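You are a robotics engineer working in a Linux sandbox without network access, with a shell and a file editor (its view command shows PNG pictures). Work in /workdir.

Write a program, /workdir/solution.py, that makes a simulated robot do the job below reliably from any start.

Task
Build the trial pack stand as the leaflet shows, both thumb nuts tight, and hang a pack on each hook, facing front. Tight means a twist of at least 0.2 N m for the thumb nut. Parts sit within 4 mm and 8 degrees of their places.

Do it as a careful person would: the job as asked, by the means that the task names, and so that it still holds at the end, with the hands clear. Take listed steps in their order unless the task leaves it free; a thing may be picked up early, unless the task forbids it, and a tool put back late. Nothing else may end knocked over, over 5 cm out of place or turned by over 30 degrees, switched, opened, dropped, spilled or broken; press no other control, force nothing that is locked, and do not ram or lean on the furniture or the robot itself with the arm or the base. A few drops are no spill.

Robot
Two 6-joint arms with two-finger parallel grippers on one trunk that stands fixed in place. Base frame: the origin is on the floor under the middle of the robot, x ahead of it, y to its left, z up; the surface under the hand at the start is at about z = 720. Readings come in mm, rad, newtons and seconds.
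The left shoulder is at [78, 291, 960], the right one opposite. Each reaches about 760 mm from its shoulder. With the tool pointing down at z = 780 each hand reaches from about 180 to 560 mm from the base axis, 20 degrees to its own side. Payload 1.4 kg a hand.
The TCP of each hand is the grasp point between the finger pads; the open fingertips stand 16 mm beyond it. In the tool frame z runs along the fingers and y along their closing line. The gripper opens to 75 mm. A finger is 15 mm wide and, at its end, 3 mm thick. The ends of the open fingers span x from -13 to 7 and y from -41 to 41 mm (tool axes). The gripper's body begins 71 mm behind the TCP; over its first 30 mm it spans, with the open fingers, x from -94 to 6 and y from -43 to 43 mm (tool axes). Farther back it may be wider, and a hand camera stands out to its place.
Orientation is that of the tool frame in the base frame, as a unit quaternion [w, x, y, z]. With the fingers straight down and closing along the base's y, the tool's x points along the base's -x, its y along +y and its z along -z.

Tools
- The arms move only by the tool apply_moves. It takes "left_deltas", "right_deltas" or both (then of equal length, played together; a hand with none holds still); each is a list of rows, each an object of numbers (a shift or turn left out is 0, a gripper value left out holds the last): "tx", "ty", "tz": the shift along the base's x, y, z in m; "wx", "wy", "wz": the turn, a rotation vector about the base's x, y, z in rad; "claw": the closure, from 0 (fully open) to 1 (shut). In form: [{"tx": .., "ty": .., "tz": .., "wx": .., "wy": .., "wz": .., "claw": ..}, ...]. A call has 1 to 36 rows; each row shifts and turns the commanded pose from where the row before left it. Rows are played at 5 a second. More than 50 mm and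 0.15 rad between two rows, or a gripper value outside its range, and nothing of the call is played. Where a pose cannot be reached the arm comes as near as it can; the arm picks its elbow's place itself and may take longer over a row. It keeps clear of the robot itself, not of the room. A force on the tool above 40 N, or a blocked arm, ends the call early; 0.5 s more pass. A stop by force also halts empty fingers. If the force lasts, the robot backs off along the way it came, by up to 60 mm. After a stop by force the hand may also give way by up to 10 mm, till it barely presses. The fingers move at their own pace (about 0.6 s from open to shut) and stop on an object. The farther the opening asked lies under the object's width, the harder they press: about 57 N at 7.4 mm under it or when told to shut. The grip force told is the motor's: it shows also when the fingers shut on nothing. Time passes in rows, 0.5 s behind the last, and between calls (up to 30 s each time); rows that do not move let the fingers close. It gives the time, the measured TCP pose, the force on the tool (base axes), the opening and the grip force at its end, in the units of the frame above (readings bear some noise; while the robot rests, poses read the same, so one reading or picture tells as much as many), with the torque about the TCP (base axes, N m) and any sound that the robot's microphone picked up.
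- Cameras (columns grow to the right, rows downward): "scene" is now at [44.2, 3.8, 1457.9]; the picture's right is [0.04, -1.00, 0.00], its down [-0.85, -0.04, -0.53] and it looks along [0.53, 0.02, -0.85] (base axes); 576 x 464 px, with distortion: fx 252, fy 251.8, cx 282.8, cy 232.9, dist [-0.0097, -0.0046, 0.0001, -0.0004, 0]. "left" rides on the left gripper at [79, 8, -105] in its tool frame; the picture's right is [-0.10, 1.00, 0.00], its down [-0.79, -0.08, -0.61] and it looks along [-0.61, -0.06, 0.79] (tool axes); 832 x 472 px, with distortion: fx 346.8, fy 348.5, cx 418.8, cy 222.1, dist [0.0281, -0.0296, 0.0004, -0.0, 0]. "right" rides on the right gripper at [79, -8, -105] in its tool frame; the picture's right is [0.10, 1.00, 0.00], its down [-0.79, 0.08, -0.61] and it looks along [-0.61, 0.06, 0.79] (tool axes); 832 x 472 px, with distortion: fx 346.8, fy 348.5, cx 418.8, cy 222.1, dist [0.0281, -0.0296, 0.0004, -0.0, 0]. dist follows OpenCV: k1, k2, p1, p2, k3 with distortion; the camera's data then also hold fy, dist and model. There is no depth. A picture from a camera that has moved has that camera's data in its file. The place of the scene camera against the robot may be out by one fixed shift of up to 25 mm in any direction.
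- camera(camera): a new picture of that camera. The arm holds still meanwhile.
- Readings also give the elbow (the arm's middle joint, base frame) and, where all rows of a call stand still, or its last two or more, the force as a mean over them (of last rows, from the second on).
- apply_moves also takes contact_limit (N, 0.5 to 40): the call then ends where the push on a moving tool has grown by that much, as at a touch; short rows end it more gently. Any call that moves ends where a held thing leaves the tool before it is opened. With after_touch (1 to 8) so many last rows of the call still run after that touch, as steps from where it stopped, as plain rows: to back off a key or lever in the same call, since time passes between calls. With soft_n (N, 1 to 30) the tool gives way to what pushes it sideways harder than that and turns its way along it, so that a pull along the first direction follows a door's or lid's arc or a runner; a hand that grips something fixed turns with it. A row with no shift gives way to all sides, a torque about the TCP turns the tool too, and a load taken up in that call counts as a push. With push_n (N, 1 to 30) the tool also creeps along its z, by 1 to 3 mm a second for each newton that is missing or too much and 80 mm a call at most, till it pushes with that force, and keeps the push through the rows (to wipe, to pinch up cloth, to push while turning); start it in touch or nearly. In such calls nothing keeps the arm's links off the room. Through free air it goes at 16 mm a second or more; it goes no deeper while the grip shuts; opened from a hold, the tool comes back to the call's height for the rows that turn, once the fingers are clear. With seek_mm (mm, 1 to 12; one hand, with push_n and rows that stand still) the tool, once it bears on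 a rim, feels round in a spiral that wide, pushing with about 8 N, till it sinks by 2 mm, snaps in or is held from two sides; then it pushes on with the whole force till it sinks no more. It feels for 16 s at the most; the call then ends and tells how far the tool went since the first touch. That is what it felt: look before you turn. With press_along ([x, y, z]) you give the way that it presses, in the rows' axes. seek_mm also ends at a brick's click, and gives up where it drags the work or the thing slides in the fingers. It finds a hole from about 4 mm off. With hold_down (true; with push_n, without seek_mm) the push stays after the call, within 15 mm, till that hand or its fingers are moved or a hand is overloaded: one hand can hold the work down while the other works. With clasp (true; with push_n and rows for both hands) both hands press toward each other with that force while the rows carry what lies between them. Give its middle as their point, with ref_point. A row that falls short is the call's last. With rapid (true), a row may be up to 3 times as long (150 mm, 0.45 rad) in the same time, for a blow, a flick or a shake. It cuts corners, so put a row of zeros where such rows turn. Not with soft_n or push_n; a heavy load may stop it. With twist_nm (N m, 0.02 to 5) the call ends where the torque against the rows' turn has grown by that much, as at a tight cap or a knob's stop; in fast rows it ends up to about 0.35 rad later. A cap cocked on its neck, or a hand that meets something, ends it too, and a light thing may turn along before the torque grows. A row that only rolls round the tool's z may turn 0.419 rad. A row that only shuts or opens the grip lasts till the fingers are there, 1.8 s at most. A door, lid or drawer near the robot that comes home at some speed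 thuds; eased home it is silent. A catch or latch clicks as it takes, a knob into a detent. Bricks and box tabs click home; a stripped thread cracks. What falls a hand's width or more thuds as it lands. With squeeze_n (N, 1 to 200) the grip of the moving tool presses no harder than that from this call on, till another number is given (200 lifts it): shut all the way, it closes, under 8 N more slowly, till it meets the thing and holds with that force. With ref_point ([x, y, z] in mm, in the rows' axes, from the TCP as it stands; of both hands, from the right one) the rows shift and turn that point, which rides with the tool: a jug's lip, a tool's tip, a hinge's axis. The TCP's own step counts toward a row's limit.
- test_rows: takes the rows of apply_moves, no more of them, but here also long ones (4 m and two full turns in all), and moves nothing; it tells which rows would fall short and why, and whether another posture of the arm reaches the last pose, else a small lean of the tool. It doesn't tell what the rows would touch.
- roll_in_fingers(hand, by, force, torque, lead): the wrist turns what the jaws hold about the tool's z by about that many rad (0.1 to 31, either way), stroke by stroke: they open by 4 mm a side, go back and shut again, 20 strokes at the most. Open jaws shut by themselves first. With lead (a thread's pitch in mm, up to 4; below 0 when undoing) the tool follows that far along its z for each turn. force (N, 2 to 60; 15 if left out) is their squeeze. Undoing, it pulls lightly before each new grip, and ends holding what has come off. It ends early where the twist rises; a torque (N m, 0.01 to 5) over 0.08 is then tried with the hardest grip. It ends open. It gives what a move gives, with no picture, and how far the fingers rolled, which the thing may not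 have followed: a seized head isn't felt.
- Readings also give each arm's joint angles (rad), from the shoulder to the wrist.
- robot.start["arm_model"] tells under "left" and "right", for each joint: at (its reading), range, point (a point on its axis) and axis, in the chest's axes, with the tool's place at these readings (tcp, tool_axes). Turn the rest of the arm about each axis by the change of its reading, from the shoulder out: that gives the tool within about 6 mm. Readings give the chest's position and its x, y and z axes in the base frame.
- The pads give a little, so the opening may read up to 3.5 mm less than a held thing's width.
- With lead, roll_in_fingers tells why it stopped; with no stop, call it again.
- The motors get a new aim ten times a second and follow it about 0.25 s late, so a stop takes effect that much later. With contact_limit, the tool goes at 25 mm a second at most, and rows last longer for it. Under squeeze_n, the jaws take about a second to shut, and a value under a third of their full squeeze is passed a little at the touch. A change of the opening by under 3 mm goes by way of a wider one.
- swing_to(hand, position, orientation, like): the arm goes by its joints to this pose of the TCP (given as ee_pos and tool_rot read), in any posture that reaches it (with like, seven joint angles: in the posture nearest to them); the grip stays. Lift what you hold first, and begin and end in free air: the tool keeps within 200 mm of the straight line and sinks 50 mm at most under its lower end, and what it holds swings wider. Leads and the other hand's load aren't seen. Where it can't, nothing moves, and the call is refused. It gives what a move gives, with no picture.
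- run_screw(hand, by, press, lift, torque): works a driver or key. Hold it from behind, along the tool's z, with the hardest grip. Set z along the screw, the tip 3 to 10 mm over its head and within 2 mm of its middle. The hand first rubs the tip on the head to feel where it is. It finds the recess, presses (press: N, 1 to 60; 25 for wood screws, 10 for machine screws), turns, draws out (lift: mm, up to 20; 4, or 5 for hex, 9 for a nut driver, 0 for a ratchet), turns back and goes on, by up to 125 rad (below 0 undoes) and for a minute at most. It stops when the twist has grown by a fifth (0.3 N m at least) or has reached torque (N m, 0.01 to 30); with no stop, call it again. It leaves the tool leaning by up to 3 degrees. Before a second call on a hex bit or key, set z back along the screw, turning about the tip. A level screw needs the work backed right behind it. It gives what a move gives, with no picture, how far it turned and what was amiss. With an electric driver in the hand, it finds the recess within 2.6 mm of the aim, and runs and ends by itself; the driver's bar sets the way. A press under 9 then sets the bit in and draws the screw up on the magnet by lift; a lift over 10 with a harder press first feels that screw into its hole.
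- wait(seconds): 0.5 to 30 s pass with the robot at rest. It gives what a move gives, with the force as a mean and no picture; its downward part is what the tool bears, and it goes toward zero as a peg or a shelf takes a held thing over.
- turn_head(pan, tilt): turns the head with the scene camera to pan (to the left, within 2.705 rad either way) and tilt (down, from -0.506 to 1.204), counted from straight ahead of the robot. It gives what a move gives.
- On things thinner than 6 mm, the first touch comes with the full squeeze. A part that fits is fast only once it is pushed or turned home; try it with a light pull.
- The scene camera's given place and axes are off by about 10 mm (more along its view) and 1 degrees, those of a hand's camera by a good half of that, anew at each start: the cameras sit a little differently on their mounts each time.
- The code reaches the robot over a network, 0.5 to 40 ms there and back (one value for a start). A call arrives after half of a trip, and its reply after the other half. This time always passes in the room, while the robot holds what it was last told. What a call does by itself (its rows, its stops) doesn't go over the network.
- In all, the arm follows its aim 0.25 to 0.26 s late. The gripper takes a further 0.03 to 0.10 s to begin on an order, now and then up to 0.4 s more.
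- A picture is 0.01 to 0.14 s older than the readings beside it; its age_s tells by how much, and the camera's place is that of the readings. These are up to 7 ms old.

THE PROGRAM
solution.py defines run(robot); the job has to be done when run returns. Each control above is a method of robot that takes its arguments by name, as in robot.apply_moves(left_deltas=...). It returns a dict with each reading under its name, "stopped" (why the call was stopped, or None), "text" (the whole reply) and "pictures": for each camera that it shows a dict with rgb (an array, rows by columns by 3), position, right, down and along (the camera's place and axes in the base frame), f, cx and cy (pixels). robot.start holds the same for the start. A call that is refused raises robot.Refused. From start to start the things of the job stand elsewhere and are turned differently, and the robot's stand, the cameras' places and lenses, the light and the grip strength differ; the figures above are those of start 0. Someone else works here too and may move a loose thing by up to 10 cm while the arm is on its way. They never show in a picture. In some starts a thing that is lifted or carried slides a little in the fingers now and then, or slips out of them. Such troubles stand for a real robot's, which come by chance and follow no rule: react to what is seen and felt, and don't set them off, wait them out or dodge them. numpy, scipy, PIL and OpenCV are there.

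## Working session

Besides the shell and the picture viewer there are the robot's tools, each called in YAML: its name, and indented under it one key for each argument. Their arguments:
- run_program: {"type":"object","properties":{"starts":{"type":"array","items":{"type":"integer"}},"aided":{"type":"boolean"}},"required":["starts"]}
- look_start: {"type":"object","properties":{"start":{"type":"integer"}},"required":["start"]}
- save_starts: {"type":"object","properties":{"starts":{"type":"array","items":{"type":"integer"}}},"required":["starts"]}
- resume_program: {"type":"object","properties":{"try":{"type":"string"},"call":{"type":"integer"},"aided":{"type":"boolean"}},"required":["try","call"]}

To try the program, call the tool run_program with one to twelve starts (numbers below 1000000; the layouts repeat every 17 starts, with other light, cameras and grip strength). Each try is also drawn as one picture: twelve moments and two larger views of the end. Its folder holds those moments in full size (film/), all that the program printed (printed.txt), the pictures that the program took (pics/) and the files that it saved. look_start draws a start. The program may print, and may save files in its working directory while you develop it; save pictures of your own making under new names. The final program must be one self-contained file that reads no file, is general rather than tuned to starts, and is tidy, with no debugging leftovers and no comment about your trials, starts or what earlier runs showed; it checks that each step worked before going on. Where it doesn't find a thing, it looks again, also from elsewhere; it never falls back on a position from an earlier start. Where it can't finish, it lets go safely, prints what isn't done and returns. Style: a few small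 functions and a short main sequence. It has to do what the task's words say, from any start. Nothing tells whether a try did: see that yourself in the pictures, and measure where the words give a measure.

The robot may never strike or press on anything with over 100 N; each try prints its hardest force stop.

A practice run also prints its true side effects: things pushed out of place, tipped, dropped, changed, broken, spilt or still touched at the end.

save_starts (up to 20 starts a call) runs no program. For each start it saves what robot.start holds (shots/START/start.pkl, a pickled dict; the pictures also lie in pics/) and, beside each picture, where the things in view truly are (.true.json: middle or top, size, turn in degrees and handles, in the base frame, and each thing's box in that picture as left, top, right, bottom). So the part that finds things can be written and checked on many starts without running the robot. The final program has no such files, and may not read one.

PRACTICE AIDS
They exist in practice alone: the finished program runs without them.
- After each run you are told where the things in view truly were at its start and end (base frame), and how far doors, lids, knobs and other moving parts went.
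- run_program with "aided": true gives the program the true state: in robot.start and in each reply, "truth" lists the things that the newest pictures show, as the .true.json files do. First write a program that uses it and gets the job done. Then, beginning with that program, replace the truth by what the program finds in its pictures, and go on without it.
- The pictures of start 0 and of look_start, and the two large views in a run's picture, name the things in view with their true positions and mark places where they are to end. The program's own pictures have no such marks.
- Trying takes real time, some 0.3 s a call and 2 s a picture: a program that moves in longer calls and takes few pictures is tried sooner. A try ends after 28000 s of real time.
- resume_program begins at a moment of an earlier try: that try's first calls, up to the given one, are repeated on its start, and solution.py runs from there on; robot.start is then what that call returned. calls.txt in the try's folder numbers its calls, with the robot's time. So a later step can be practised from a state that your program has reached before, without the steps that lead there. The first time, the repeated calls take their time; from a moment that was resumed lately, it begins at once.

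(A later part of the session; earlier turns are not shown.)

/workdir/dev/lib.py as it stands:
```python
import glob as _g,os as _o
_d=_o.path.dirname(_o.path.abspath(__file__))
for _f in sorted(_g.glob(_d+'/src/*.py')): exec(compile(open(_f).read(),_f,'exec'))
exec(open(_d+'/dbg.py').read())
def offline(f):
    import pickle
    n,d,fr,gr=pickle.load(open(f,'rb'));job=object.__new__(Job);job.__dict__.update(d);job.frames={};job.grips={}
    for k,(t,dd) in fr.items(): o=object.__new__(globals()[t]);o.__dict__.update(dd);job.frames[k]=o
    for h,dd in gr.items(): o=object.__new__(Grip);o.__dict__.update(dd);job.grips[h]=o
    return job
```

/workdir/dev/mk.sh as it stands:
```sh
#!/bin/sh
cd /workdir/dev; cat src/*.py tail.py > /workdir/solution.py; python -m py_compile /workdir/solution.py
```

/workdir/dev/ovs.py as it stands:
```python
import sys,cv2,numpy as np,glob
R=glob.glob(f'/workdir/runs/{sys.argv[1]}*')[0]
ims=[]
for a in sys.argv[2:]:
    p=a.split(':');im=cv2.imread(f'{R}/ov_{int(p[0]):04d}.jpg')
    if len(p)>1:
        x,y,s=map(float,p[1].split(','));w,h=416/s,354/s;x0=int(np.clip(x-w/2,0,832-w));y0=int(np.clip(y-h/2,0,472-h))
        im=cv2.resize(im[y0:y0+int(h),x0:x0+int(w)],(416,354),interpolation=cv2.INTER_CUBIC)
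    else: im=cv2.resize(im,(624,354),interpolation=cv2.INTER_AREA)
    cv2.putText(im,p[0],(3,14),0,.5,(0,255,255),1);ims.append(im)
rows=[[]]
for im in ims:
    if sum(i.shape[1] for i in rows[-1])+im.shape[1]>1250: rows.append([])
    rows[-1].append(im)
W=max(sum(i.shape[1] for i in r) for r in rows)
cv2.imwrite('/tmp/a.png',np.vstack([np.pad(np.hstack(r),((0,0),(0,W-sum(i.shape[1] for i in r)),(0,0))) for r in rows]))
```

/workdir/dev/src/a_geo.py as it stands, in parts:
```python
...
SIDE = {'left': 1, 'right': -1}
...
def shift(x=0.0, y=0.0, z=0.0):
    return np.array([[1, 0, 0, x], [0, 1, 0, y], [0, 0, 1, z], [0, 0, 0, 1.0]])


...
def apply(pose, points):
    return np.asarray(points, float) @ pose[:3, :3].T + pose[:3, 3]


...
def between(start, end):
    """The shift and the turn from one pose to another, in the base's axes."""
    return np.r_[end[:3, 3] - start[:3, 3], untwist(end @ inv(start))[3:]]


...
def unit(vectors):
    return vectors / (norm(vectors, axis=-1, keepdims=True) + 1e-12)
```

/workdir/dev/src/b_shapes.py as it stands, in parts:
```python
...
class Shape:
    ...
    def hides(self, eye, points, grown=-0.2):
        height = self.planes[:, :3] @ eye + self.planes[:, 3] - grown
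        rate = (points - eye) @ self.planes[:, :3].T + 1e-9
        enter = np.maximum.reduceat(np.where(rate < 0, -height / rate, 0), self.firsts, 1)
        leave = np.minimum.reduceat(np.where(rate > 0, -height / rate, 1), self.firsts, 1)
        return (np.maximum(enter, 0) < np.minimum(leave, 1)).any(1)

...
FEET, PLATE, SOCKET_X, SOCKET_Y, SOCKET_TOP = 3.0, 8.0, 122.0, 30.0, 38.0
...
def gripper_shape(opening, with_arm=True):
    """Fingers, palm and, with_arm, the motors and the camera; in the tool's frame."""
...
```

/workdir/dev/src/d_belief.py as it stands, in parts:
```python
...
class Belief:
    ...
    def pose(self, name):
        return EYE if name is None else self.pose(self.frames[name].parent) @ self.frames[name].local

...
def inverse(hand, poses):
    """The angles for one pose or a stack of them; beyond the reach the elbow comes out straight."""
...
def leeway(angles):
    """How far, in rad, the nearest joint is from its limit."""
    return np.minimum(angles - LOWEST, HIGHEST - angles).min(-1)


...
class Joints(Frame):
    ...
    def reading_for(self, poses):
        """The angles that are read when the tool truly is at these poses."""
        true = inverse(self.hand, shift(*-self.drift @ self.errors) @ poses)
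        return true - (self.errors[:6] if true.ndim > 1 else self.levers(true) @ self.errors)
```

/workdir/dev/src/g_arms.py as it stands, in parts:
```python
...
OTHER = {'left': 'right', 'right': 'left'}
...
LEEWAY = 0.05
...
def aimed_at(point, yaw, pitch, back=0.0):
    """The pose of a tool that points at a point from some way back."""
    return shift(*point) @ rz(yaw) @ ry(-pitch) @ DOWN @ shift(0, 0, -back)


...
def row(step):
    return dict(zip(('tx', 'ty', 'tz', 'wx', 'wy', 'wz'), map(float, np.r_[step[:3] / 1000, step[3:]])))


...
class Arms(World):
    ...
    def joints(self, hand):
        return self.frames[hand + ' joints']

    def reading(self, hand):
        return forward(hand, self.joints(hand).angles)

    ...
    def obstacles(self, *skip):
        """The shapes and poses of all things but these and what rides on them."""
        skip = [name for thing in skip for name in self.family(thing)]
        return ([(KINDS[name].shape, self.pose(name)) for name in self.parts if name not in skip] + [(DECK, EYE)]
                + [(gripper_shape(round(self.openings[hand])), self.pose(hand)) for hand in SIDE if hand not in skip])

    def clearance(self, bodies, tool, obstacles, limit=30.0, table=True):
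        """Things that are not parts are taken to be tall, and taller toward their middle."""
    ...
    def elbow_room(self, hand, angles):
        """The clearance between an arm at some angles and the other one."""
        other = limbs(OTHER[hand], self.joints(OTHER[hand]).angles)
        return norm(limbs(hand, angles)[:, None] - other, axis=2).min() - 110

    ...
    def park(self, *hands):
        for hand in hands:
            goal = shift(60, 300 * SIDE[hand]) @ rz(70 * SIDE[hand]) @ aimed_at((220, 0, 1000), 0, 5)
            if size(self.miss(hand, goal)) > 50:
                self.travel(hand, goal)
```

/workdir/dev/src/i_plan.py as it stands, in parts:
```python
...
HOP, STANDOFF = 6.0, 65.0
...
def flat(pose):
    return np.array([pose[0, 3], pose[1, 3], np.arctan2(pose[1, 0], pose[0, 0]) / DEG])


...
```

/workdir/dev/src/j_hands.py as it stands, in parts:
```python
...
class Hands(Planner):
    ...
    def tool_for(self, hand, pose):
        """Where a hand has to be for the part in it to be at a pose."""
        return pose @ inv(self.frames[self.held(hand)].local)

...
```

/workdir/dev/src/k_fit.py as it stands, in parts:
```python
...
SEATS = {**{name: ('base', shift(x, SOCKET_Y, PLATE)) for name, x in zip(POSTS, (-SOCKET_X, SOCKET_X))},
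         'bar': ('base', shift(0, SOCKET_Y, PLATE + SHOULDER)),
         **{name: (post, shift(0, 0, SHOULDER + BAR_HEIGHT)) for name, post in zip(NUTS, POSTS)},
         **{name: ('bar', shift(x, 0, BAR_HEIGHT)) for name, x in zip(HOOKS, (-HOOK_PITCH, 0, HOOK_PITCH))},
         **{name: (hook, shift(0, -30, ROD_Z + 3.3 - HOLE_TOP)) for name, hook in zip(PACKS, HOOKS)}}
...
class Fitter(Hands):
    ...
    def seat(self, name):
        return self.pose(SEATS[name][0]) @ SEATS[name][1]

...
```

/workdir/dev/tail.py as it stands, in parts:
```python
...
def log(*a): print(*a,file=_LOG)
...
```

```bash
cd /workdir/dev; cat > /tmp/t2.py <<'E'
import sys;sys.path.insert(0,'/workdir/dev')
from lib import *
from collections import Counter
def why(job,hand,name,backs=(50,80,120,170),pitches=(-15,0,15,30,45,60),mouth=None):
    w=OTHER[hand];point=apply(job.pose('base'),(*SEATS[name][1][:2,3],SOCKET_TOP))
    gripper=gripper_shape(round(job.grips[hand].opening));home=job.tool_for(hand,job.seat(name))
    avoid=[(gripper,home@shift(0,0,-b)) for b in (0,STANDOFF)]
    choices=np.array(list(product(range(-165,180,15),pitches,backs)))
    tools=np.array([aimed_at(point,*c)@shift(0.42*c[2]-35) for c in choices])
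    angles,eyes=job.joints(w).reading_for(tools),(tools@job.frames[w+' camera'].local)[:,:3,3]
    bodies,obs=job.bodies(w,75),job.obstacles(w);C=Counter();ok=[]
    for i in range(len(tools)):
        if leeway(angles[i])<=LEEWAY: C['reach']+=1;continue
        ray=np.array([eyes[i],point+28*unit(eyes[i]-point)])
        r=[]
        if any(s.hides(apply(inv(p),ray[0]),apply(inv(p),ray[1:]))[0] for s,p in obs): r.append('hid')
        if job.elbow_room(w,angles[i])<=24: r.append('elbow')
        if job.clearance(bodies,tools[i],obs)<=24: r.append('clear')
        elif job.clearance(bodies,tools[i],avoid)<=24: r.append('avoid')
        C['+'.join(r)]+=1
        if not r: ok.append(choices[i])
    print(C,ok)
for r,ck in (('043_start8','0239'),):
    job=offline(f'/workdir/runs/{r}/ck_{ck}.pkl')
    print(flat(job.pose('base')),job.pose('right')[:3,2:].T)
    why(job,'right','right post');why(job,'right','right post',(120,170,220,280),(-15,0,15,30,45,60,75))
E
python3 /tmp/t2.py; grep -n "checkpoint" /workdir/runs/043_start12/log.txt | tr '\n' ';'
```

```text
[ 411.2   72.5 -103.9] [[  0.    0.2  -1. ]
 [411.2 -52.4 894. ]]
Counter({'reach': 313, 'elbow+clear': 170, 'clear': 41, 'hid+elbow+clear': 21, 'hid+clear': 5, 'avoid': 2}) []
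Counter({'reach': 456, 'elbow+clear': 83, 'clear': 48, 'hid+clear': 22, '': 18, 'hid+elbow+clear': 13, 'elbow': 2, 'avoid': 1, 'elbow+avoid': 1}) [array([-105,   30,  280]), array([-105,   45,  280]), array([-90,  30, 280]), array([-75,  30, 280]), array([-75,  45, 220]), array([-75,  45, 280]), array([-75,  60, 280]), array([-60,  30, 280]), array([-60,  45, 220]), array([-60,  45, 280]), array([-45,  30, 280]), array([-45,  45, 280]), array([-30,  30, 280]), array([-30,  45, 280]), array([-15,  30, 280]), array([-15,  45, 280]), array([  0,  30, 280]), array([  0,  45, 280])]
1:==== checkpoint survey call 0;42:==== checkpoint take_stock call 22;102:==== checkpoint set_base call 59;350:==== checkpoint setback call 232;491:==== checkpoint setback call 328;678:==== checkpoint setback call 468;681:==== checkpoint left post call 468;790:==== checkpoint right post call 528;830:==== checkpoint setback call 551;834:==== checkpoint right post call 552;846:==== checkpoint setback call 555;850:==== checkpoint right post call 556;862:==== checkpoint setback call 559;866:==== checkpoint right post call 560;878:==== checkpoint setback call 563;882:==== checkpoint right post call 564;894:==== checkpoint setback call 567;898:==== checkpoint right post call 568;971:==== checkpoint bar call 604;1139:==== checkpoint first nut call 695;1245:==== checkpoint setback call 756;1249:==== checkpoint first nut call 758;1367:==== checkpoint setback call 822;1369:==== checkpoint first nut call 822;1480:==== checkpoint setback call 885;1482:==== checkpoint first nut call 885;1593:==== checkpoint setback call 948;1595:==== checkpoint first nut call 948;1706:==== checkpoint setback call 1011;1708:==== checkpoint first nut call 1011;1819:==== checkpoint setback call 1074;
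```

```bash
cd /workdir/dev; L=/workdir/runs/043_start12/log.txt; sed -n '1205,1250p' $L | cut -c1-170 | sed 's/  */ /g' | grep -v " step "
```

```text
 #735 apply l n1 [ 1.2 -0.9 -3.5 -0.1 -0. 0.1] [464.5, 187.0, 932.7] F [0.7, -0.6, 2.1] w 25.9 Tz 0.0 54.0 
 #736 apply l n1 [ 0.4 -0.9 -3.5 -0. 0. 0.1] [464.7, 185.4, 930.7] F [-0.7, 0.6, 1.6] w 25.9 Tz -0.03 53.9 
 #737 apply l n1 [ 0.2 0.2 -3.5 -0. 0. 0.2] [464.8, 186.4, 927.2] F [1.0, -0.1, 1.6] w 25.9 Tz -0.05 53.5 
 #738 apply l n1 [ 0.2 -0.5 -3.5 -0. 0. -0. ] [465.1, 184.6, 924.2] F [-2.4, 2.8, 1.3] w 25.9 Tz -0.03 54.1 
 #739 apply l n1 [-0. 0.8 -3.5 0. 0. 0. ] [464.7, 184.8, 919.6] F [0.7, 0.2, 1.6] w 25.9 Tz -0.05 53.4 
 #740 apply l n1 [ 0.3 0.6 -3.5 0. 0. -0. ] [465.2, 185.5, 916.8] F [-1.0, 0.0, 1.8] w 25.9 Tz 0.0 54.3 
 #741 apply l n1 [-0.1 0.1 -3.5 -0. 0. -0. ] [465.2, 185.6, 914.3] F [1.3, 0.1, 2.3] w 25.9 Tz 0.0 54.4 
 -> 4.6
 #742 right camera barb:75 lefp:72 firn:77
 #743 left camera basb:83 barb:61 lefp:58 firn:61
 GLANCE [-0.4 0.5 5.9] [ 0.2 0.4 -0.2] sd 0.52 ERR [-0.2 0.9 0.9]
977s #743 sink left 
 #744 apply l n1 [-0.3 -0.2 -3.5 -0. 0. -0. ] [464.3, 185.1, 909.7] F [-5.9, 1.0, 0.1] w 25.9 Tz -0.03 54.0 
 #745 apply l n1 [ 0.2 0.1 -3.5 -0. 0. -0. ] [463.6, 185.5, 907.0] F [-2.0, 0.8, 2.8] w 25.8 Tz -0.01 53.8 
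 #746 apply l n1 [ 0.6 -0.1 -3.5 -0. -0. 0. ] [463.3, 185.7, 906.0] F [3.3, -0.2, 10.0] w 25.8 Tz 0.02 53.6 
 #747 apply l n1 [ 0.8 -0.2 -3.5 -0. -0. 0. ] [464.0, 185.4, 905.3] F [-6.0, 1.5, 9.8] w 25.8 Tz 0.04 53.7 
 #748 apply l n1 [ 0.4 0. -3.5 0. -0.1 0.1] [463.9, 183.4, 904.5] F [2.0, 1.0, 17.0] w 25.8 Tz 0.06 53.9 
 -> 8.0
 #749 right camera barb:71 lefp:65 firn:62
 GLANCE [ 2.2 -0.7 -1.7] [-0.5 -1. -0.2] sd 0.68 ERR [ 1.1 -0.4 0.2]
983s #749 travel right [ 135.2 -506.7 1000. ]
 #751 apply r n28 [-218.2 -661. 62.5 8.1 32.1 -95.2] [146.3, -501.3, 995.5] F [-2.1, 3.8, -2.9] w 74.9 Tz -0.08 0.0 
 #752 apply l n27 [ 1.6 0.4 1.6 12.3 3.9 -213.8] {'twist_nm': 0.15} [470.5, 188.6, 907.7] F [-1.1, -1.1, 21.8] w 25.8 Tz 0.08 54.2 
 #753 apply l n2 [0. 0. 0. 0. 0. 0.] [470.2, 188.5, 910.6] F [2.0, -1.2, 0.1] w 39.7 Tz -0.01 0.1 
 #754 apply l n29 [ -5.7 -2.6 -3.7 -12.3 -5.1 225.1] [444.4, 159.0, 897.0] F [2.1, -11.6, 2.0] w 39.4 Tz -0.4 0.0 
 #755 left camera grep:79 basb:88 blup:88 barb:38 lefp:59 firn:65
 #756 apply l n2 [0. 0. 0. 0. 0. 0.] {'squeeze_n': 200} [460.1, 162.1, 898.2] F [-1.3, -7.1, 1.6] w 0.0 Tz -0.08 38.7 
 !! fit the first nut has come off
==== checkpoint setback call 756
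1011s #756 recover
 #757 apply l n2 [0. 0. 0. 0. 0. 0.] {'squeeze_n': 200} [454.7, 161.7, 898.3] F [-0.6, -8.9, 4.0] w 13.6 Tz -0.01 0.0 
 #758 apply l n3 [ 1.9 3. 39.8 0. 0. 0. ] [466.1, 185.1, 932.3] F [-0.1, -0.1, -3.7] w 14.1 Tz -0.03 0.0 
==== checkpoint first nut call 758
1013s #758 fit first nut
```

```bash
cd /workdir/dev; L=/workdir/runs/043_start6/log.txt; n=$(grep -n "checkpoint second nut" $L | head -1 | cut -d: -f1); m=$(grep -n "has not come tight" $L | head -1 | cut -d: -f1); echo $n $m; sed -n "$n,${m}p" $L | cut -c1-170 | sed 's/  */ /g' | grep -v " step \| n2 \[0. 0. 0. 0. 0. 0.\] \[" | sed -n '/GLANCE/,$p' | awk 'NR<45 || NR%9==0' | cut -c1-150
```

```text
774 1177
 GLANCE [ 0.3 -0.6 2.8] [-0.6 0.4 -0.3] sd 0.55 ERR [-0. -0.3 0.8]
836s #525 sink right 
 #526 apply r n1 [ 0.3 0.2 -3.5 -0. -0.1 0. ] [463.2, -78.1, 903.6] F [5.5, 4.5, 1.2] w 25.4 Tz -0.03 54.9 
 #527 apply r n1 [ 0.1 0.3 -3.5 -0. -0. 0. ] [463.5, -78.6, 901.8] F [6.5, 4.7, 6.1] w 25.4 Tz -0.04 54.7 
 #528 apply r n1 [-0.1 0.6 -3.5 0. -0. -0. ] [463.2, -78.7, 901.0] F [4.7, 4.8, 10.0] w 25.4 Tz 0.0 55.0 
 #529 apply r n1 [ 0.1 0.7 -3.5 0. -0. -0. ] [463.4, -78.4, 900.3] F [2.7, 2.5, 12.0] w 25.4 Tz -0.04 54.9 
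 -> 8.3
 #530 left camera barb:84 rigp:73 secn:68 lefp:70
 GLANCE [ 1. 0.1 -1. ] [-0.4 0.4 -0.1] sd 0.71 ERR [-0.3 0.5 1. ]
 #531 apply r n3 [-0.2 1. 21.3 0. -0. -0. ] [464.9, -73.6, 914.2] F [-7.4, -5.1, -1.9] w 25.4 Tz 0.0 54.4 
 #532 left camera barb:84 rigp:80 lefp:71 secn:71
 #533 right camera basb:87 rigp:71 lefp:66 barb:76 secn:76
 GLANCE [-4.8 1.9 10.7] [-0.2 0.5 0. ] sd 1.92 ERR [-1. 0.2 0.7]
845s #533 watch right 
846s #533 travel left [414.7 76.4 940.3] 
 #535 apply l n20 [123.2 126.7 -0.3 -14.5 15.9 -49.8] [411.3, 70.0, 955.2] F [-0.4, 0.5, 2.9] w 74.9 Tz 0.07 0.1 
 #536 left camera barb:65 holh:83 rigp:69 firh:70 secn:77
 ray az -75 el -8 d 297
 WATCH [-5.2 2.7 11. ] [-0.2 0.4 0. ] sd 1.39 ERR [-1.4 1.1 1. ]
851s #536 travel left [297.7 -40.6 940.3] 
 #538 apply l n20 [-123.8 -124.2 -0.9 14.7 -15.8 50.2] [287.6, -53.2, 954.6] F [1.1, -1.8, 1.7] w 74.9 Tz -0.04 0.1 
 #539 left camera barb:64 holh:66 rigp:72 thih:80 sech:84 firh:84 firn:86 lefp:62 secn:80
 ray az -15 el -7 d 299
 WATCH [-5.1 2.7 12.1] [-0. 0.5 0.1] sd 1.08 ERR [-1.4 1. 2.1]
858s #539 travel left [500.4 76.4 940.3] 
 #541 apply l n31 [208.8 128.7 -8.8 4.2 8.6 -79.7] [497.0, 76.7, 942.4] F [-2.6, -1.0, -1.0] w 74.9 Tz 0.04 0.0 
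 #542 left camera barb:68 holh:74 rigp:79 firn:81 secn:90 firh:86
 ray az -105 el -7 d 301
 WATCH [-5.3 2.4 11.4] [-0. 0.5 -0. ] sd 0.74 ERR [-1.6 0.7 1.4]
868s #545 sink right 
 #546 apply r n1 [-1.6 -3.7 -3.5 0. 0. -0. ] [461.7, -77.9, 908.9] F [6.8, 5.9, 0.7] w 25.4 Tz -0.02 54.6 
 -> 0
 #547 left camera barb:66 rigp:78 secn:77
 #548 right camera basb:87 rigp:78 lefp:66 barb:77 secn:73
 GLANCE [-0.6 -1.7 5.1] [-0.7 -0. -0. ] sd 0.56 ERR [-0.9 0.7 1.1]
871s #548 sink right 
 #549 apply r n1 [ 0.9 -0.2 -3.5 0. -0.1 0. ] [463.2, -78.1, 907.1] F [-8.4, -4.2, -2.9] w 25.4 Tz -0.06 54.9 
 #550 apply r n1 [ 0.1 -0.1 -3.5 0. -0. -0. ] [463.2, -77.6, 904.7] F [1.8, 0.4, 1.6] w 25.4 Tz -0.03 55.0 
 #551 apply r n1 [ 0.1 -0.4 -3.5 0. -0. -0. ] [462.9, -78.2, 902.0] F [5.5, 4.0, 5.1] w 25.4 Tz -0.02 55.0 
 #552 apply r n1 [ 0.3 -0.1 -3.5 0. -0. -0. ] [462.5, -78.4, 901.1] F [2.9, 3.3, 9.0] w 25.4 Tz -0.05 54.8 
 #553 apply r n1 [ 0.5 0. -3.5 0. -0. -0. ] [463.2, -79.0, 900.2] F [3.9, 3.2, 14.2] w 25.4 Tz -0.03 55.2 
 -> 8.7
 #554 left camera barb:67 rigp:79 secn:91
 GLANCE [ 0.6 -0.2 -1.6] [-0.2 0.2 -0.2] sd 0.67 ERR [0.3 0.1 0.4]
877s #554 travel left [ 135.2 506.7 1000. ]
 #566 apply r n2 [0. 0. 0. 0. 0. 0.] {'squeeze_n': 200} [462.6, -79.1, 902.3] F [5.9, 5.0, 1.3] w 25.7 Tz -0.06 55.0 
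 #577 apply r n29 [ -5.5 -1.3 -4.6 -2.7 -3.5 -231.5] {'twist_nm': 0.15} [462.1, -80.7, 904.4] F [4.2, 1.8, 5.7] w 25.7 Tz 0.07 55.0 
 #589 apply r n11 [ 2.5 3.5 0.3 0.3 1.9 83.5] [461.5, -78.5, 899.2] F [-2.7, -0.3, -1.8] w 39.4 Tz -0.03 0.1 
 #600 right camera basb:86 barb:76 rigp:71 lefp:72 secn:81 firn:86 holh:-
 #611 apply r n2 [0. 0. 0. 0. 0. 0.] {'squeeze_n': 200} [463.6, -79.5, 903.7] F [-3.6, -2.9, -0.8] w 25.4 Tz -0.03 54.3 
 #622 apply r n7 [ 1. -0.9 -0.7 -0.4 -0.7 -55.2] {'twist_nm': 0.15} [463.9, -81.0, 902.1] F [-9.2, -6.4, -0.3] w 25.7 Tz 0.08 55.0 
 #634 apply r n15 [ -5.2 -2.3 1.5 -1.1 -1.7 -120.6] [462.8, -81.7, 900.1] F [4.3, 2.4, 0.4] w 38.6 Tz 0.01 0.1 
 #645 right camera basb:87 holh:71 rigp:86 secn:83 barb:79 firh:79
 #656 apply r n2 [0. 0. 0. 0. 0. 0.] {'squeeze_n': 200} [460.9, -84.3, 902.5] F [-8.2, -3.3, -0.3] w 25.7 Tz -0.01 54.8 
 #667 apply r n15 [ 3.8 0.9 -4.1 0.9 1.9 121.1] {'twist_nm': 0.15} [458.9, -82.0, 901.6] F [4.5, 1.1, 10.3] w 25.7 Tz -0.07 54.7 
 #679 apply r n7 [ 1.9 0.3 2.6 0.5 1. 55.9] [462.5, -82.4, 902.4] F [-8.7, -4.4, -2.4] w 38.6 Tz -0.05 0.0 
 #690 right camera holh:83 basb:85 barb:73 lefp:65 sech:77 firh:77 thih:82 rigp:62 secn:81
 #701 apply r n2 [0. 0. 0. 0. 0. 0.] {'squeeze_n': 200} [463.4, -81.8, 898.2] F [-6.7, -4.0, 0.4] w 25.4 Tz 0.0 55.4 
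 #712 apply r n3 [ 1.3 0.3 0.6 0.1 0.7 24. ] {'twist_nm': 0.15} [464.1, -79.7, 899.4] F [9.1, 6.2, 3.6] w 25.7 Tz -0.05 55.0 
 #724 apply r n15 [ -4. -2.5 4.3 -1.5 -1.7 -119.3] [461.9, -81.9, 900.4] F [-8.3, -4.7, -1.3] w 39.0 Tz 0.06 0.0 
 #735 right camera basb:86 holh:82 rigp:83 secn:84 firh:73 barb:78
 #746 apply r n2 [0. 0. 0. 0. 0. 0.] {'squeeze_n': 200} [461.7, -78.4, 899.8] F [-6.0, -3.3, 0.2] w 25.4 Tz 0.0 54.9 
 #757 apply r n29 [ -4.1 -3.5 -5.4 -2.1 -3.4 -231.5] {'twist_nm': 0.15} [461.6, -81.8, 903.4] F [-8.1, -5.0, 3.4] w 25.7 Tz 0.05 55.2 
 #769 apply r n15 [ -4.1 -1.3 0.9 -1.4 -2. -120.4] [459.9, -82.5, 899.6] F [-3.5, -1.9, -0.4] w 38.6 Tz 0.05 0.1 
 #780 right camera basb:85 holh:81 rigp:86 secn:81 barb:70 firh:74
 #791 apply r n2 [0. 0. 0. 0. 0. 0.] {'squeeze_n': 200} [464.5, -78.2, 902.1] F [4.7, 4.0, 1.3] w 25.4 Tz -0.1 55.4 
 #802 apply r n4 [ 2.1 1.9 -2.3 -0. 0.7 26.2] {'twist_nm': 0.15} [462.3, -80.1, 900.8] F [7.1, 3.4, 4.9] w 25.7 Tz -0.05 54.9 
 #814 apply r n15 [ -6.2 -0.5 2.5 -1.3 -2.2 -120.4] [460.4, -82.5, 897.6] F [8.6, 4.3, 0.9] w 39.4 Tz 0.02 0.0 
 #825 right camera basb:86 holh:80 rigp:87 secn:83 barb:71 firh:76
 !! fit the second nut has not come tight
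```

```bash
cd /workdir/dev; L=/workdir/runs/043_start6/log.txt; grep "apply r" $L | awk '{split($1,a,"#"); if (a[2]>=555 && a[2]<=625) print}' | grep -v "n2 \[0. 0. 0. 0. 0. 0.\]" | sed 's/  */ /g; s/apply r//; s/{.twist_nm.: 0.15}/T/' | cut -c1-130; python3 ovs.py 043_start12 749 755 743
```

```text
 #557  n6 [ -0.3 -1.4 -1. -0.1 -0.9 -47.4] T [462.9, -82.2, 900.5] F [4.1, 6.0, 14.4] w 25.4 Tz 0.07 55.3 
 #559  n8 [-0.7 3.9 10.1 -0.1 1.5 62.9] [462.5, -77.7, 900.1] F [8.1, 5.6, 0.8] w 39.4 Tz -0.03 0.0 
 #562  n6 [ 0.5 -3.1 0.6 -0.3 -1.2 -47.6] T [464.4, -79.5, 902.4] F [-10.5, -6.1, -1.1] w 25.4 Tz 0.09 55.6 
 #564  n6 [-2.1 1.5 1.7 0.5 0.9 47.2] [462.6, -78.6, 902.4] F [5.1, 3.7, 1.5] w 39.4 Tz -0.08 0.0 
 #567  n7 [ 1.1 -1.8 -0.2 -0.3 -1.2 -55.5] T [463.5, -80.4, 903.1] F [8.8, 6.6, 3.2] w 25.7 Tz 0.11 55.5 
 #569  n7 [-1.7 1.7 -0.5 0.5 1.1 55.5] [461.5, -78.6, 902.2] F [9.1, 5.2, 0.5] w 38.6 Tz -0.05 0.0 
 #572  n29 [ -3.5 -0.9 -0.8 -2.1 -3.8 -231.2] T [461.1, -80.7, 902.5] F [7.0, 4.2, 1.7] w 25.7 Tz 0.08 55.4 
 #574  n11 [ 4.4 3.6 3.2 1. 1.8 83.5] [463.0, -78.6, 903.2] F [-5.1, -1.9, -1.9] w 39.0 Tz -0.09 0.2 
 #577  n29 [ -5.5 -1.3 -4.6 -2.7 -3.5 -231.5] T [462.1, -80.7, 904.4] F [4.2, 1.8, 5.7] w 25.7 Tz 0.07 55.0 
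 #579  n10 [ 1.3 2. -0.3 0.3 2.2 79.6] [461.1, -78.3, 901.6] F [6.2, 4.6, 0.6] w 38.6 Tz -0.05 0.1 
 #582  n29 [ -3.4 -1.6 -1.7 -3.3 -4.3 -231. ] T [462.2, -79.5, 902.2] F [-1.6, -0.5, 2.0] w 25.4 Tz 0.07 54.8 
 #584  n9 [ 3. 1.9 5. 1.2 0.7 71.7] [461.6, -78.7, 904.5] F [-2.8, -1.3, -2.0] w 39.4 Tz -0.05 0.0 
 #587  n29 [ -3.8 -1.3 -4.6 -2.8 -3.4 -231.2] T [461.2, -81.5, 904.5] F [-9.3, -5.1, 0.4] w 25.4 Tz 0.1 54.9 
 #589  n11 [ 2.5 3.5 0.3 0.3 1.9 83.5] [461.5, -78.5, 899.2] F [-2.7, -0.3, -1.8] w 39.4 Tz -0.03 0.1 
 #592  n7 [ 2.6 -2.7 2.2 -0.1 -1.2 -55.2] T [464.1, -79.3, 902.9] F [-9.9, -6.2, -4.2] w 25.4 Tz 0.08 54.9 
 #594  n7 [-1.6 1.9 0.8 0.4 0.7 55.3] [463.5, -79.7, 903.6] F [6.9, 4.7, -0.3] w 39.4 Tz -0.04 0.1 
 #597  n7 [ 1.5 -0.8 -2.1 -0.5 -0.6 -55.1] T [463.7, -80.7, 903.6] F [-3.5, -1.7, 0.4] w 25.7 Tz 0.08 55.9 
 #599  n7 [-2.2 1.3 0.4 0.6 1.2 55.2] [461.8, -78.6, 902.4] F [-5.7, -2.9, -0.8] w 38.6 Tz -0.11 0.0 
 #602  n29 [ -4. -1.8 -4.3 -2.5 -3.4 -231.2] T [462.7, -82.1, 903.8] F [6.0, 3.1, 5.3] w 25.7 Tz 0.04 54.7 
 #604  n11 [ 1.8 4.3 1.8 0.6 1.7 83.4] [462.3, -77.9, 901.5] F [-6.4, -4.7, -2.3] w 39.0 Tz -0.05 0.0 
 #607  n7 [ 2. -2.5 -0.4 -0.3 -1.5 -55.2] T [463.3, -79.2, 901.4] F [-8.6, -5.9, 0.1] w 25.7 Tz 0.11 55.2 
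 #609  n7 [-0. 0.9 3.5 0.5 0.9 55.2] [463.4, -79.4, 903.2] F [2.2, 2.9, -0.3] w 38.6 Tz -0.04 0.0 
 #612  n7 [ 0.7 -1.7 -3. -0.5 -0.9 -55.4] T [463.8, -80.7, 903.6] F [-9.7, -7.2, -0.1] w 25.4 Tz 0.11 54.7 
 #614  n7 [-0.8 2.5 -0.2 0.7 1.2 55.7] [462.7, -78.5, 900.8] F [5.2, 4.2, 1.0] w 39.4 Tz -0.04 0.1 
 #617  n7 [ 1.6 -3. -1.3 -0.4 -1.3 -55.6] T [464.2, -81.2, 901.8] F [-7.9, -3.8, -0.3] w 25.4 Tz 0.08 54.9 
 #619  n7 [-1.8 2.2 1.7 0.4 1. 55.4] [463.3, -79.9, 901.8] F [6.0, 5.5, 1.6] w 39.4 Tz -0.07 0.0 
 #622  n7 [ 1. -0.9 -0.7 -0.4 -0.7 -55.2] T [463.9, -81.0, 902.1] F [-9.2, -6.4, -0.3] w 25.7 Tz 0.08 55.0 
 #624  n7 [-1.8 1.3 -0.2 0.7 1.2 55.3] [462.7, -79.6, 900.1] F [5.1, 4.1, 0.3] w 38.6 Tz -0.05 0.0 
```

View /tmp/a.png

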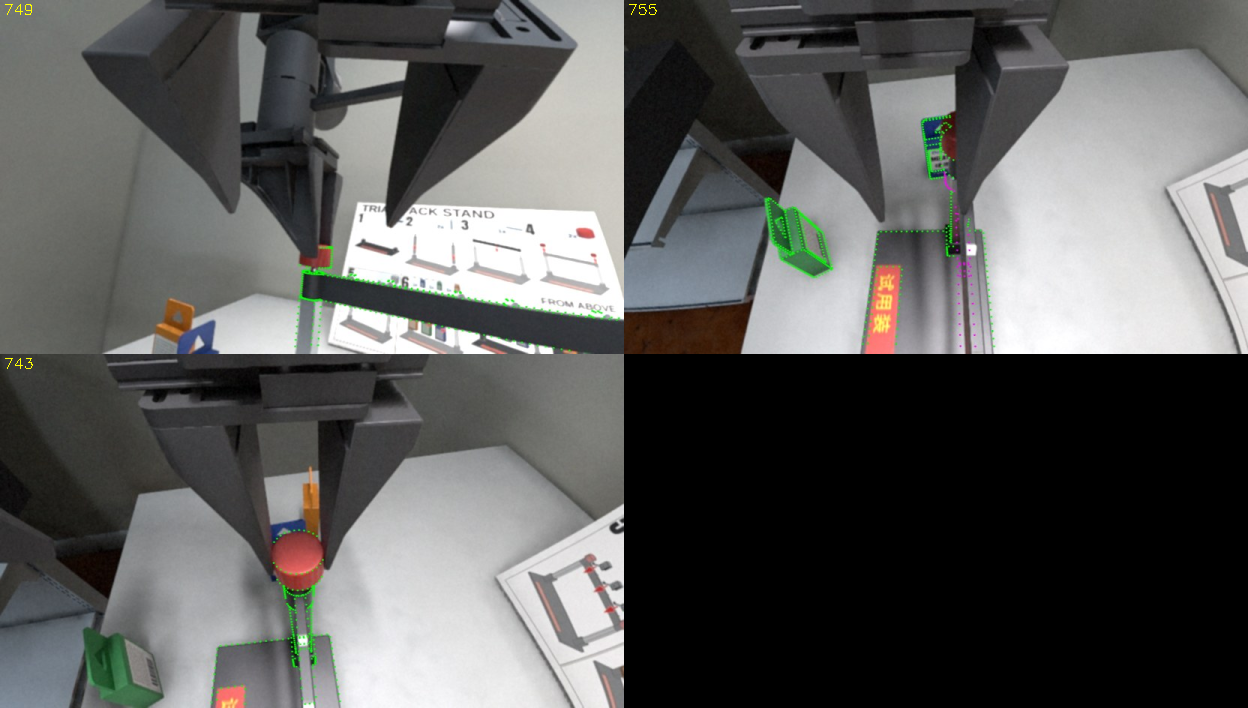

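```bash
cd /workdir/dev; ./lg 043_start6 "checkpoint set_base" 110 | sed '/checkpoint left post/q' | grep "base_way\|grasp base\|drag_base\|put_aside\|!!"; ./lg 043_start12 "checkpoint set_base" 110 | sed '/checkpoint left post/q' | grep "base_way\|grasp base\|put_aside\|!!\|locate\|basb" | sed 's/ [a-z]*:[0-9-]*//2g' | tr '\n' ';'; echo; ./lg 043_start13 "" 120 | sed -n '1,200p' | grep -v "travel\|ray az" | sed -n '/blue pack/,$p' | head -30
```

```text
#54 base_way
#54 put_aside bar 
#78 drag_base 
#78 grasp base left grip(p30 w21.2 b5)
#119 base_way
#119 drag_base 
#119 grasp base left grip(p20 w21.2 b5)
#152 base_way
#152 drag_base 
#152 grasp base left grip(p0 w21.2 b5)
#59 base_way;#59 put_aside bar ; #62 left basb:76; #66 left basb:70; #78 left basb:68; #81 left blup:72; #93 left blup:81;#93 put_aside second nut ; #98 right basb:75; #101 right basb:82; #113 right basb:77; #116 right basb:63; #123 right basb:66;#123 grasp base left grip(p20 w21.2 b5); #128 left basb:80; #132 left basb:79; #142 left basb:73; #144 left basb:75; #146 left blup:74; #148 left basb:64; #150 left basb:74; #152 left holh:55; #158 left holh:90; #161 left basb:14;#161 locate base; #167 left basb:86;#167 base_way;#167 grasp base left grip(p20 w21.2 b5); #170 left basb:80; #173 left basb:77; #180 left basb:72; #182 left blup:68; #184 left basb:72; #186 left basb:71; #188 left basb:60; #190 left basb:75; #192 left basb:23; #197 left basb:89;#197 base_way;#197 grasp base left grip(p0 w21.2 b5); #200 left basb:77; #204 left basb:68; #211 left basb:62; #213 left basb:65; #215 left basb:62; #217 left basb:62; #219 left basb:46; #224 left holh:80;#224 base_way;#224 grasp base left grip(p0 w21.2 b5); #227 left basb:63; #231 left firn:83; !! grasp the base is not where it was; #235 left holh:82; #238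 left basb:5;#238 locate base; #244 left basb:81;#244 base_way;#244 grasp base left grip(p20 w21.2 b5); #247 left basb:80; #252 left basb:79; #262 left basb:73; #264 left basb:72; #266 left basb:72; #268 left basb:72; #270 left basb:72; #272 left basb:70; #274 left basb:75; #276 left basb:67; #282 left basb:11; #285 left basb:12;#285 locate base; #291 left basb:87;#291 base_way;#291 grasp base left grip(p0 w21.2 b5); #294 left basb:63; #297 left basb:64; #303 left basb:63; #305 left basb:65; #307 left basb:65; #309 left basb:63; #311 left basb:59; #313 left basb:49; #315 left basb:23; #320 left basb:82;#320 base_way;#320 grasp base left grip(p0 w21.2 b5); #323 left basb:60; #327 left basb:40; !! grasp the base is not where it was; #331 left holh:81;#331 base_way;#331 grasp base left grip(p0 w21.2 b5); #334 left basb:63; #338 left basb:59; #344 left basb:65; #346 left basb:63; #348 left basb:63; #350 left basb:65; #352 left basb:62; #354 left basb:58; #356 left basb:47; #361 left holh:81;#361 base_way;#361 grasp base left grip(p10 w21.2 b5); #364 left basb:79; #368 left blup:73; #373 left blup:76; #375 left blup:74; #377 left blup:70; #379 left blup:76; #381 left basb:71; #383 left blup:78; #385 left basb:75; #387 left basb:17; #392 left holh:75; #395 left basb:89;#395 base_way;#395 grasp base left grip(p0 w21.2 b5); #398 left basb:66; #401 left basb:68; #411 left basb:64; #413 left basb:62; #415 left basb:60; #417 left basb:64; #419 left basb:65; #421 left basb:63; #423 left basb:48; #425 left basb:26; #430 left basb:91;#430 base_way;#430 grasp base left grip(p0 w21.2 b5); #433 left basb:73; #437 left basb:68; #447 left basb:64; #449 left basb:65; #451 left basb:63; #453 left basb:61; #455 left basb:60; #457 left basb:60; #459 left basb:61; #461 left basb:56; #463 left basb:52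; #468 left basb:94; !! set_base the base has not got to its place;
#8 spot blue pack
 -> True
 #11 left basb:86 holh:87 firh:80 lefp:84 barb:74
 #14 left basb:85 barb:86 secn:84
 #19 right basb:81 orap:82 barb:84 blup:-
 #22 right basb:84 grep:73 barb:80 blup:80
==== checkpoint take_stock call 22
#22 take_stock
#22 examine holder
 #25 right holh:89 basb:86 lefp:77 firh:81 sech:76 thih:80 rigp:86
#25 examine first nut
 #28 right basb:88 barb:79 firn:82 secn:88
#28 examine orange pack
 #33 left basb:77 orap:93
#33 examine green pack
 #36 left basb:89 grep:81 barb:74 blup:86 orap:96 secn:92
#36 examine blue pack
 #39 left basb:81 barb:86 grep:83 orap:87 blup:93 secn:93
 #42 left basb:79 barb:86 grep:82 orap:87 blup:93 secn:94
 #45 left basb:83 blup:71 grep:65 barb:85 secn:91
#45 locate blue pack
 #48 left basb:83 barb:80 grep:78 orap:86
#48 spot blue pack 
 -> True
#48 examine blue pack
 #51 left basb:80 barb:85 grep:82 orap:87 blup:92 secn:95
 #54 left basb:82 barb:86 grep:83 orap:86 blup:93 secn:94
 #57 left basb:84 blup:70 grep:66 barb:86 secn:91
#60 spot blue pack 
 -> False
```

View /workdir/runs/043_start13/pics/000_scene.png

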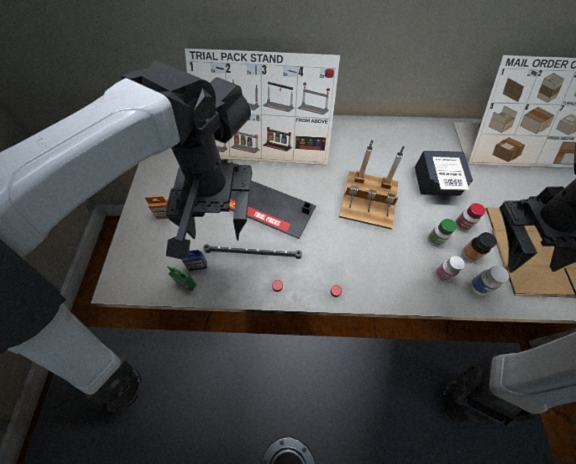

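```bash
cd /workdir/dev; L=/workdir/runs/043_start12/log.txt; sed -n '/#285 locate/,/#331 base_way/p' $L | grep "apply\|camera" | sed 's/  */ /g; s/apply//' | cut -c1-125 | tail -32; python3 ovs.py 043_start12 303 311 313 315 320 327
```

```text
 #297 left camera basb:64 grep:83 firn:83
 #298  l n1 [ -0.1 -0.1 -13.8 0.1 -0. 0.1] [468.3, 197.4, 766.2] F [-2.0, 1.7, 3.3] w 41.0 Tz -0.03 0.0 
 #299  l n1 [ -0.5 0.9 -13. -0.2 -0.3 0.3] [468.1, 198.4, 754.1] F [1.4, -0.5, 1.8] w 41.0 Tz -0.04 0.1 
 #300  l n1 [-0.2 -0.1 -0.6 -0. 0.1 0.1] [467.6, 198.1, 752.9] F [-1.6, 0.4, 1.7] w 41.0 Tz -0.03 0.0 
 #301  l n2 [0. 0. 0. 0. 0. 0.] {'squeeze_n': 200} [467.9, 199.0, 753.0] F [-1.2, 0.4, 1.6] w 21.4 Tz 0.03 54.8 
 #302  l n1 [-1.2 1. 1. 0.1 0. -1. ] [467.4, 198.8, 753.2] F [4.3, -1.9, 1.1] w 21.6 Tz 0.33 54.2 
 #303 left camera basb:63 grep:82 firn:84
 #304  l n1 [-1.2 2. 1.3 0.4 0.4 -2.2] [466.9, 198.4, 753.7] F [1.7, -1.5, -2.1] w 21.6 Tz 0.5 53.9 
 #305 left camera basb:65 grep:80 firn:83
 #306  l n1 [-1.9 2.8 1.3 0.9 0.6 -3. ] [466.5, 197.9, 754.1] F [10.4, -4.7, -1.2] w 21.8 Tz 0.96 54.1 
 #307 left camera basb:65 grep:79 firn:84
 #308  l n1 [-3.9 0.8 1.1 1.1 0.7 -4.2] [465.7, 197.6, 754.3] F [10.5, -1.8, -4.0] w 22.2 Tz 1.26 54.1 
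 #309 left camera basb:63 grep:81 firn:85
 #310  l n1 [-4.9 -1. 1.3 1.2 1.2 -5.6] [465.5, 196.1, 756.0] F [10.5, -2.2, -7.4] w 23.8 Tz 1.3 54.1 
 #311 left camera basb:59 grep:80 firn:79
 #312  l n1 [-7.4 -2.5 -0. 0.7 1.6 -6.7] [458.6, 193.5, 755.6] F [8.7, -1.8, -9.1] w 25.4 Tz 1.25 54.4 
 #313 left camera basb:49 grep:83 firn:82
 #314  l n2 [ 2.9 -3.9 0.8 0.2 0.9 -10. ] [460.3, 191.2, 756.5] F [7.3, -1.6, -9.5] w 27.0 Tz 0.79 53.7 
 #315 left camera basb:23 grep:82 firn:86 barb:97
 #316  l n2 [0. 0. 0. 0. 0. 0.] {'squeeze_n': 200} [454.7, 194.3, 758.2] F [2.6, -1.0, -4.5] w 41.1 Tz 0.07 0.6 
 #317  l n5 [ 2.2 -2.6 64.9 0. 0. 0. ] [452.1, 194.2, 824.7] F [6.8, -2.9, -1.4] w 41.0 Tz -0.01 0.0 
 #319  l n4 [-14.9 -58.2 57.2 -18. 1.1 8. ] [435.7, 140.4, 880.7] F [-4.4, 1.3, -2.0] w 75.0 Tz -0.05 0.0 
 #320 left camera basb:82 holh:82 grep:84 firh:81
 #322  l n5 [ 26.1 48.4 -60.8 13.1 -1.5 24.6] [461.7, 185.4, 822.2] F [-7.1, 2.4, 0.9] w 41.0 Tz -0.03 0.0 
 #323 left camera basb:60 grep:83
 #324  l n1 [ 0.3 1.2 -13.7 0.2 -0. 0.1] [462.3, 185.8, 809.1] F [-6.1, 2.7, 1.2] w 41.0 Tz -0.03 0.0 
 #325  l n1 [ 0. 2.1 -14.2 0. -0.2 -0.2] [461.6, 188.4, 795.4] F [0.4, -0.9, 2.3] w 41.0 Tz 0.02 0.0 
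 #326  l n1 [ 1. 0.8 -14.2 0.3 -0. -0.3] [463.5, 189.6, 779.7] F [-5.0, 1.4, 2.1] w 41.0 Tz 0.01 0.1 
 #327 left camera basb:40 grep:82 firn:91
 #328  l n3 [-0.1 0. 40. 0. 0. 0. ] [463.8, 188.5, 816.3] F [0.2, 0.2, -3.0] w 41.0 Tz -0.01 0.1 
 #330  l n3 [-28.6 -61.8 65.3 -15.3 -3.2 5.4] [434.0, 130.3, 884.6] F [6.9, -3.6, 0.8] w 75.0 Tz -0.04 0.0 
 #331 left camera holh:81 basb:77 firh:83 lefp:81
```

View /tmp/a.png

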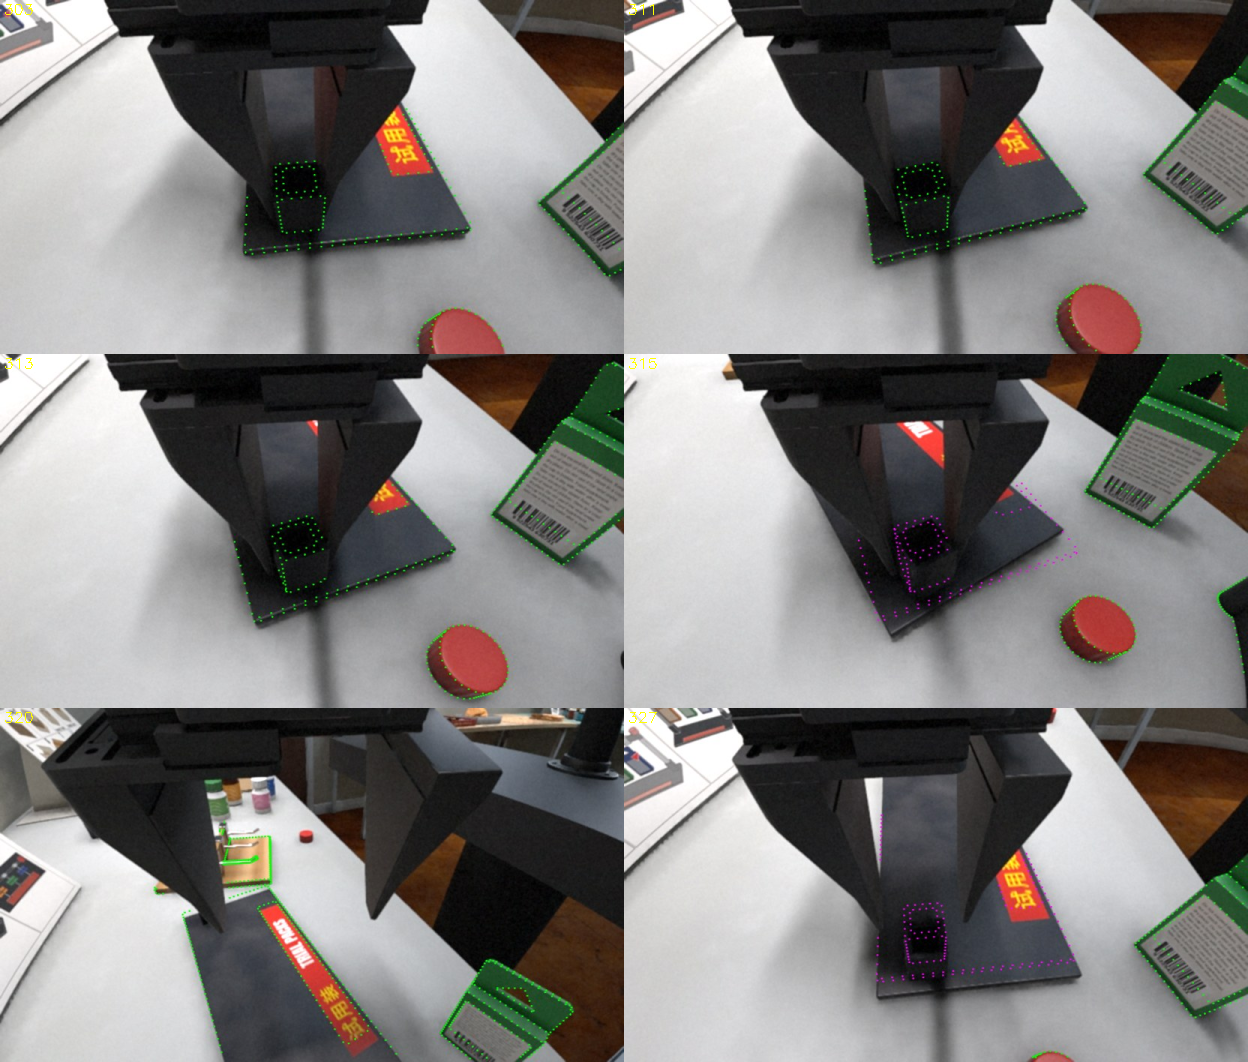

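```bash
cd /workdir/dev; cp script.py script_whole.py; cat > script.py <<'E'
import re
job.park('left','right')
rng=np.random.default_rng(1);out=[]
while len(out)<700 and robot.n<1500:
    a=rng.choice(['left','right']);b=OTHER[a]
    p=rng.uniform([380,-160,770],[480,160,920])
    A=aimed_at(p,rng.uniform(-130,130),rng.uniform(-10,45))
    B=aimed_at(p+rng.normal(0,50,3),rng.uniform(-130,130),rng.uniform(-15,60))
    d=unit(-B[:3,2]+[0,SIDE[b]*rng.uniform(0,1.5),0]+rng.normal(0,.3,3))
    Bs=[shift(*d*s)@B for s in np.arange(280,0,-8)]
    qa=inverse(a,A);qb=inverse(b,np.array(Bs));ok=np.cumprod(leeway(qb)>.05).sum()
    if leeway(qa)<.05 or ok<20: continue
    Bs=Bs[:ok]
    ra=[row(between(job.reading(a),A))]+[row(np.zeros(6))]*(ok-1)
    rb=[row(between(x,y)) for x,y in zip([job.reading(b)]+Bs,Bs)]
    t=robot.r.test_rows(**{a+'_deltas':ra,b+'_deltas':rb})['text'];robot.n+=1
    m=re.search(r'row (\d+): the arm would meet the other arm',t)
    if len(out)<5: log(t[:300])
    if m and int(m[1])>1: out.append((a,qa,b,qb[int(m[1])-2],qb[int(m[1])-1]))
_pk.dump(out,open('meet.pkl','wb'));print(len(out))
E
./mk.sh
```

```text
(no output)
```

run_program:
  starts: [2]

```text
start 2: the program ran to its end; ended at 28 s after 1151 calls; force stops 0; side effects: none; picture: runs/044_start2/film.png
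truly, at the start (base frame, mm): stand base middle [598.0, 98.0, 739.0], turned -93.0 degrees; stand post middle [608.0, -122.0, 809.0], turned -75.0 degrees; stand post middle [629.0, -199.0, 809.0], turned -75.0 degrees; crossbar middle [412.0, 43.0, 731.0], turned -89.0 degrees; display hook middle [514.0, -135.0, 755.0], turned -75.0 degrees; vitamin d pack middle [614.0, 373.0, 767.0], turned -100.0 degrees; display hook middle [528.0, -185.0, 755.0], turned -75.0 degrees; probiotic pack middle [410.0, 213.0, 767.0], turned -5.0 degrees; display hook middle [542.0, -235.0, 755.0], turned -75.0 degrees; melatonin pack middle [477.0, 252.0, 767.0], turned 174.0 degrees; thumb nut middle [351.0, 219.0, 728.0], turned 6.0 degrees; thumb nut middle [351.0, 29.0, 728.0], turned 71.0 degrees; magnesium bottle middle [375.0, -425.0, 764.0], turned -80.0 degrees; biotin bottle middle [405.0, -340.0, 758.0], turned -105.0 degrees; turmeric bottle middle [465.0, -425.0, 763.0], turned -65.0 degrees; brown carton left bottom flap middle [395.0, -580.0, 728.0], turned to 0.0 degrees (shut 90.0, open 0.0)
truly, at the end (base frame, mm): stand base middle [598.0, 98.0, 739.0], turned -93.0 degrees; stand post middle [608.0, -122.0, 809.0], turned -75.0 degrees; stand post middle [629.0, -199.0, 809.0], turned -75.0 degrees; crossbar middle [412.0, 43.0, 731.0], turned -89.0 degrees; display hook middle [514.0, -135.0, 755.0], turned -75.0 degrees; vitamin d pack middle [614.0, 373.0, 767.0], turned -100.0 degrees; display hook middle [528.0, -185.0, 755.0], turned -75.0 degrees; probiotic pack middle [410.0, 213.0, 767.0], turned -5.0 degrees; display hook middle [542.0, -235.0, 755.0], turned -75.0 degrees; melatonin pack middle [477.0, 252.0, 767.0], turned 174.0 degrees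; thumb nut middle [351.0, 219.0, 728.0], turned 6.0 degrees; thumb nut middle [351.0, 29.0, 728.0], turned 71.0 degrees; magnesium bottle middle [375.0, -425.0, 764.0], turned -80.0 degrees; brown carton left bottom flap middle [395.0, -580.0, 728.0], turned to 0.0 degrees (shut 90.0, open 0.0); brown carton front bottom flap middle [391.0, -610.0, 722.0], turned to 0.0 degrees (shut 90.0, open 0.0); biotin bottle middle [405.0, -340.0, 758.0], turned -105.0 degrees
truly, parts that move: brown carton left bottom flap turns from 90 (shut) to 0 (open) degrees: 0 at the start, 0 to 0 on the way, 0 at the end; brown carton front bottom flap turns from 90 (shut) to 0 (open) degrees: 0 at the start, 0 to 0 on the way, 0 at the end
700
calls 1151 time 586
```

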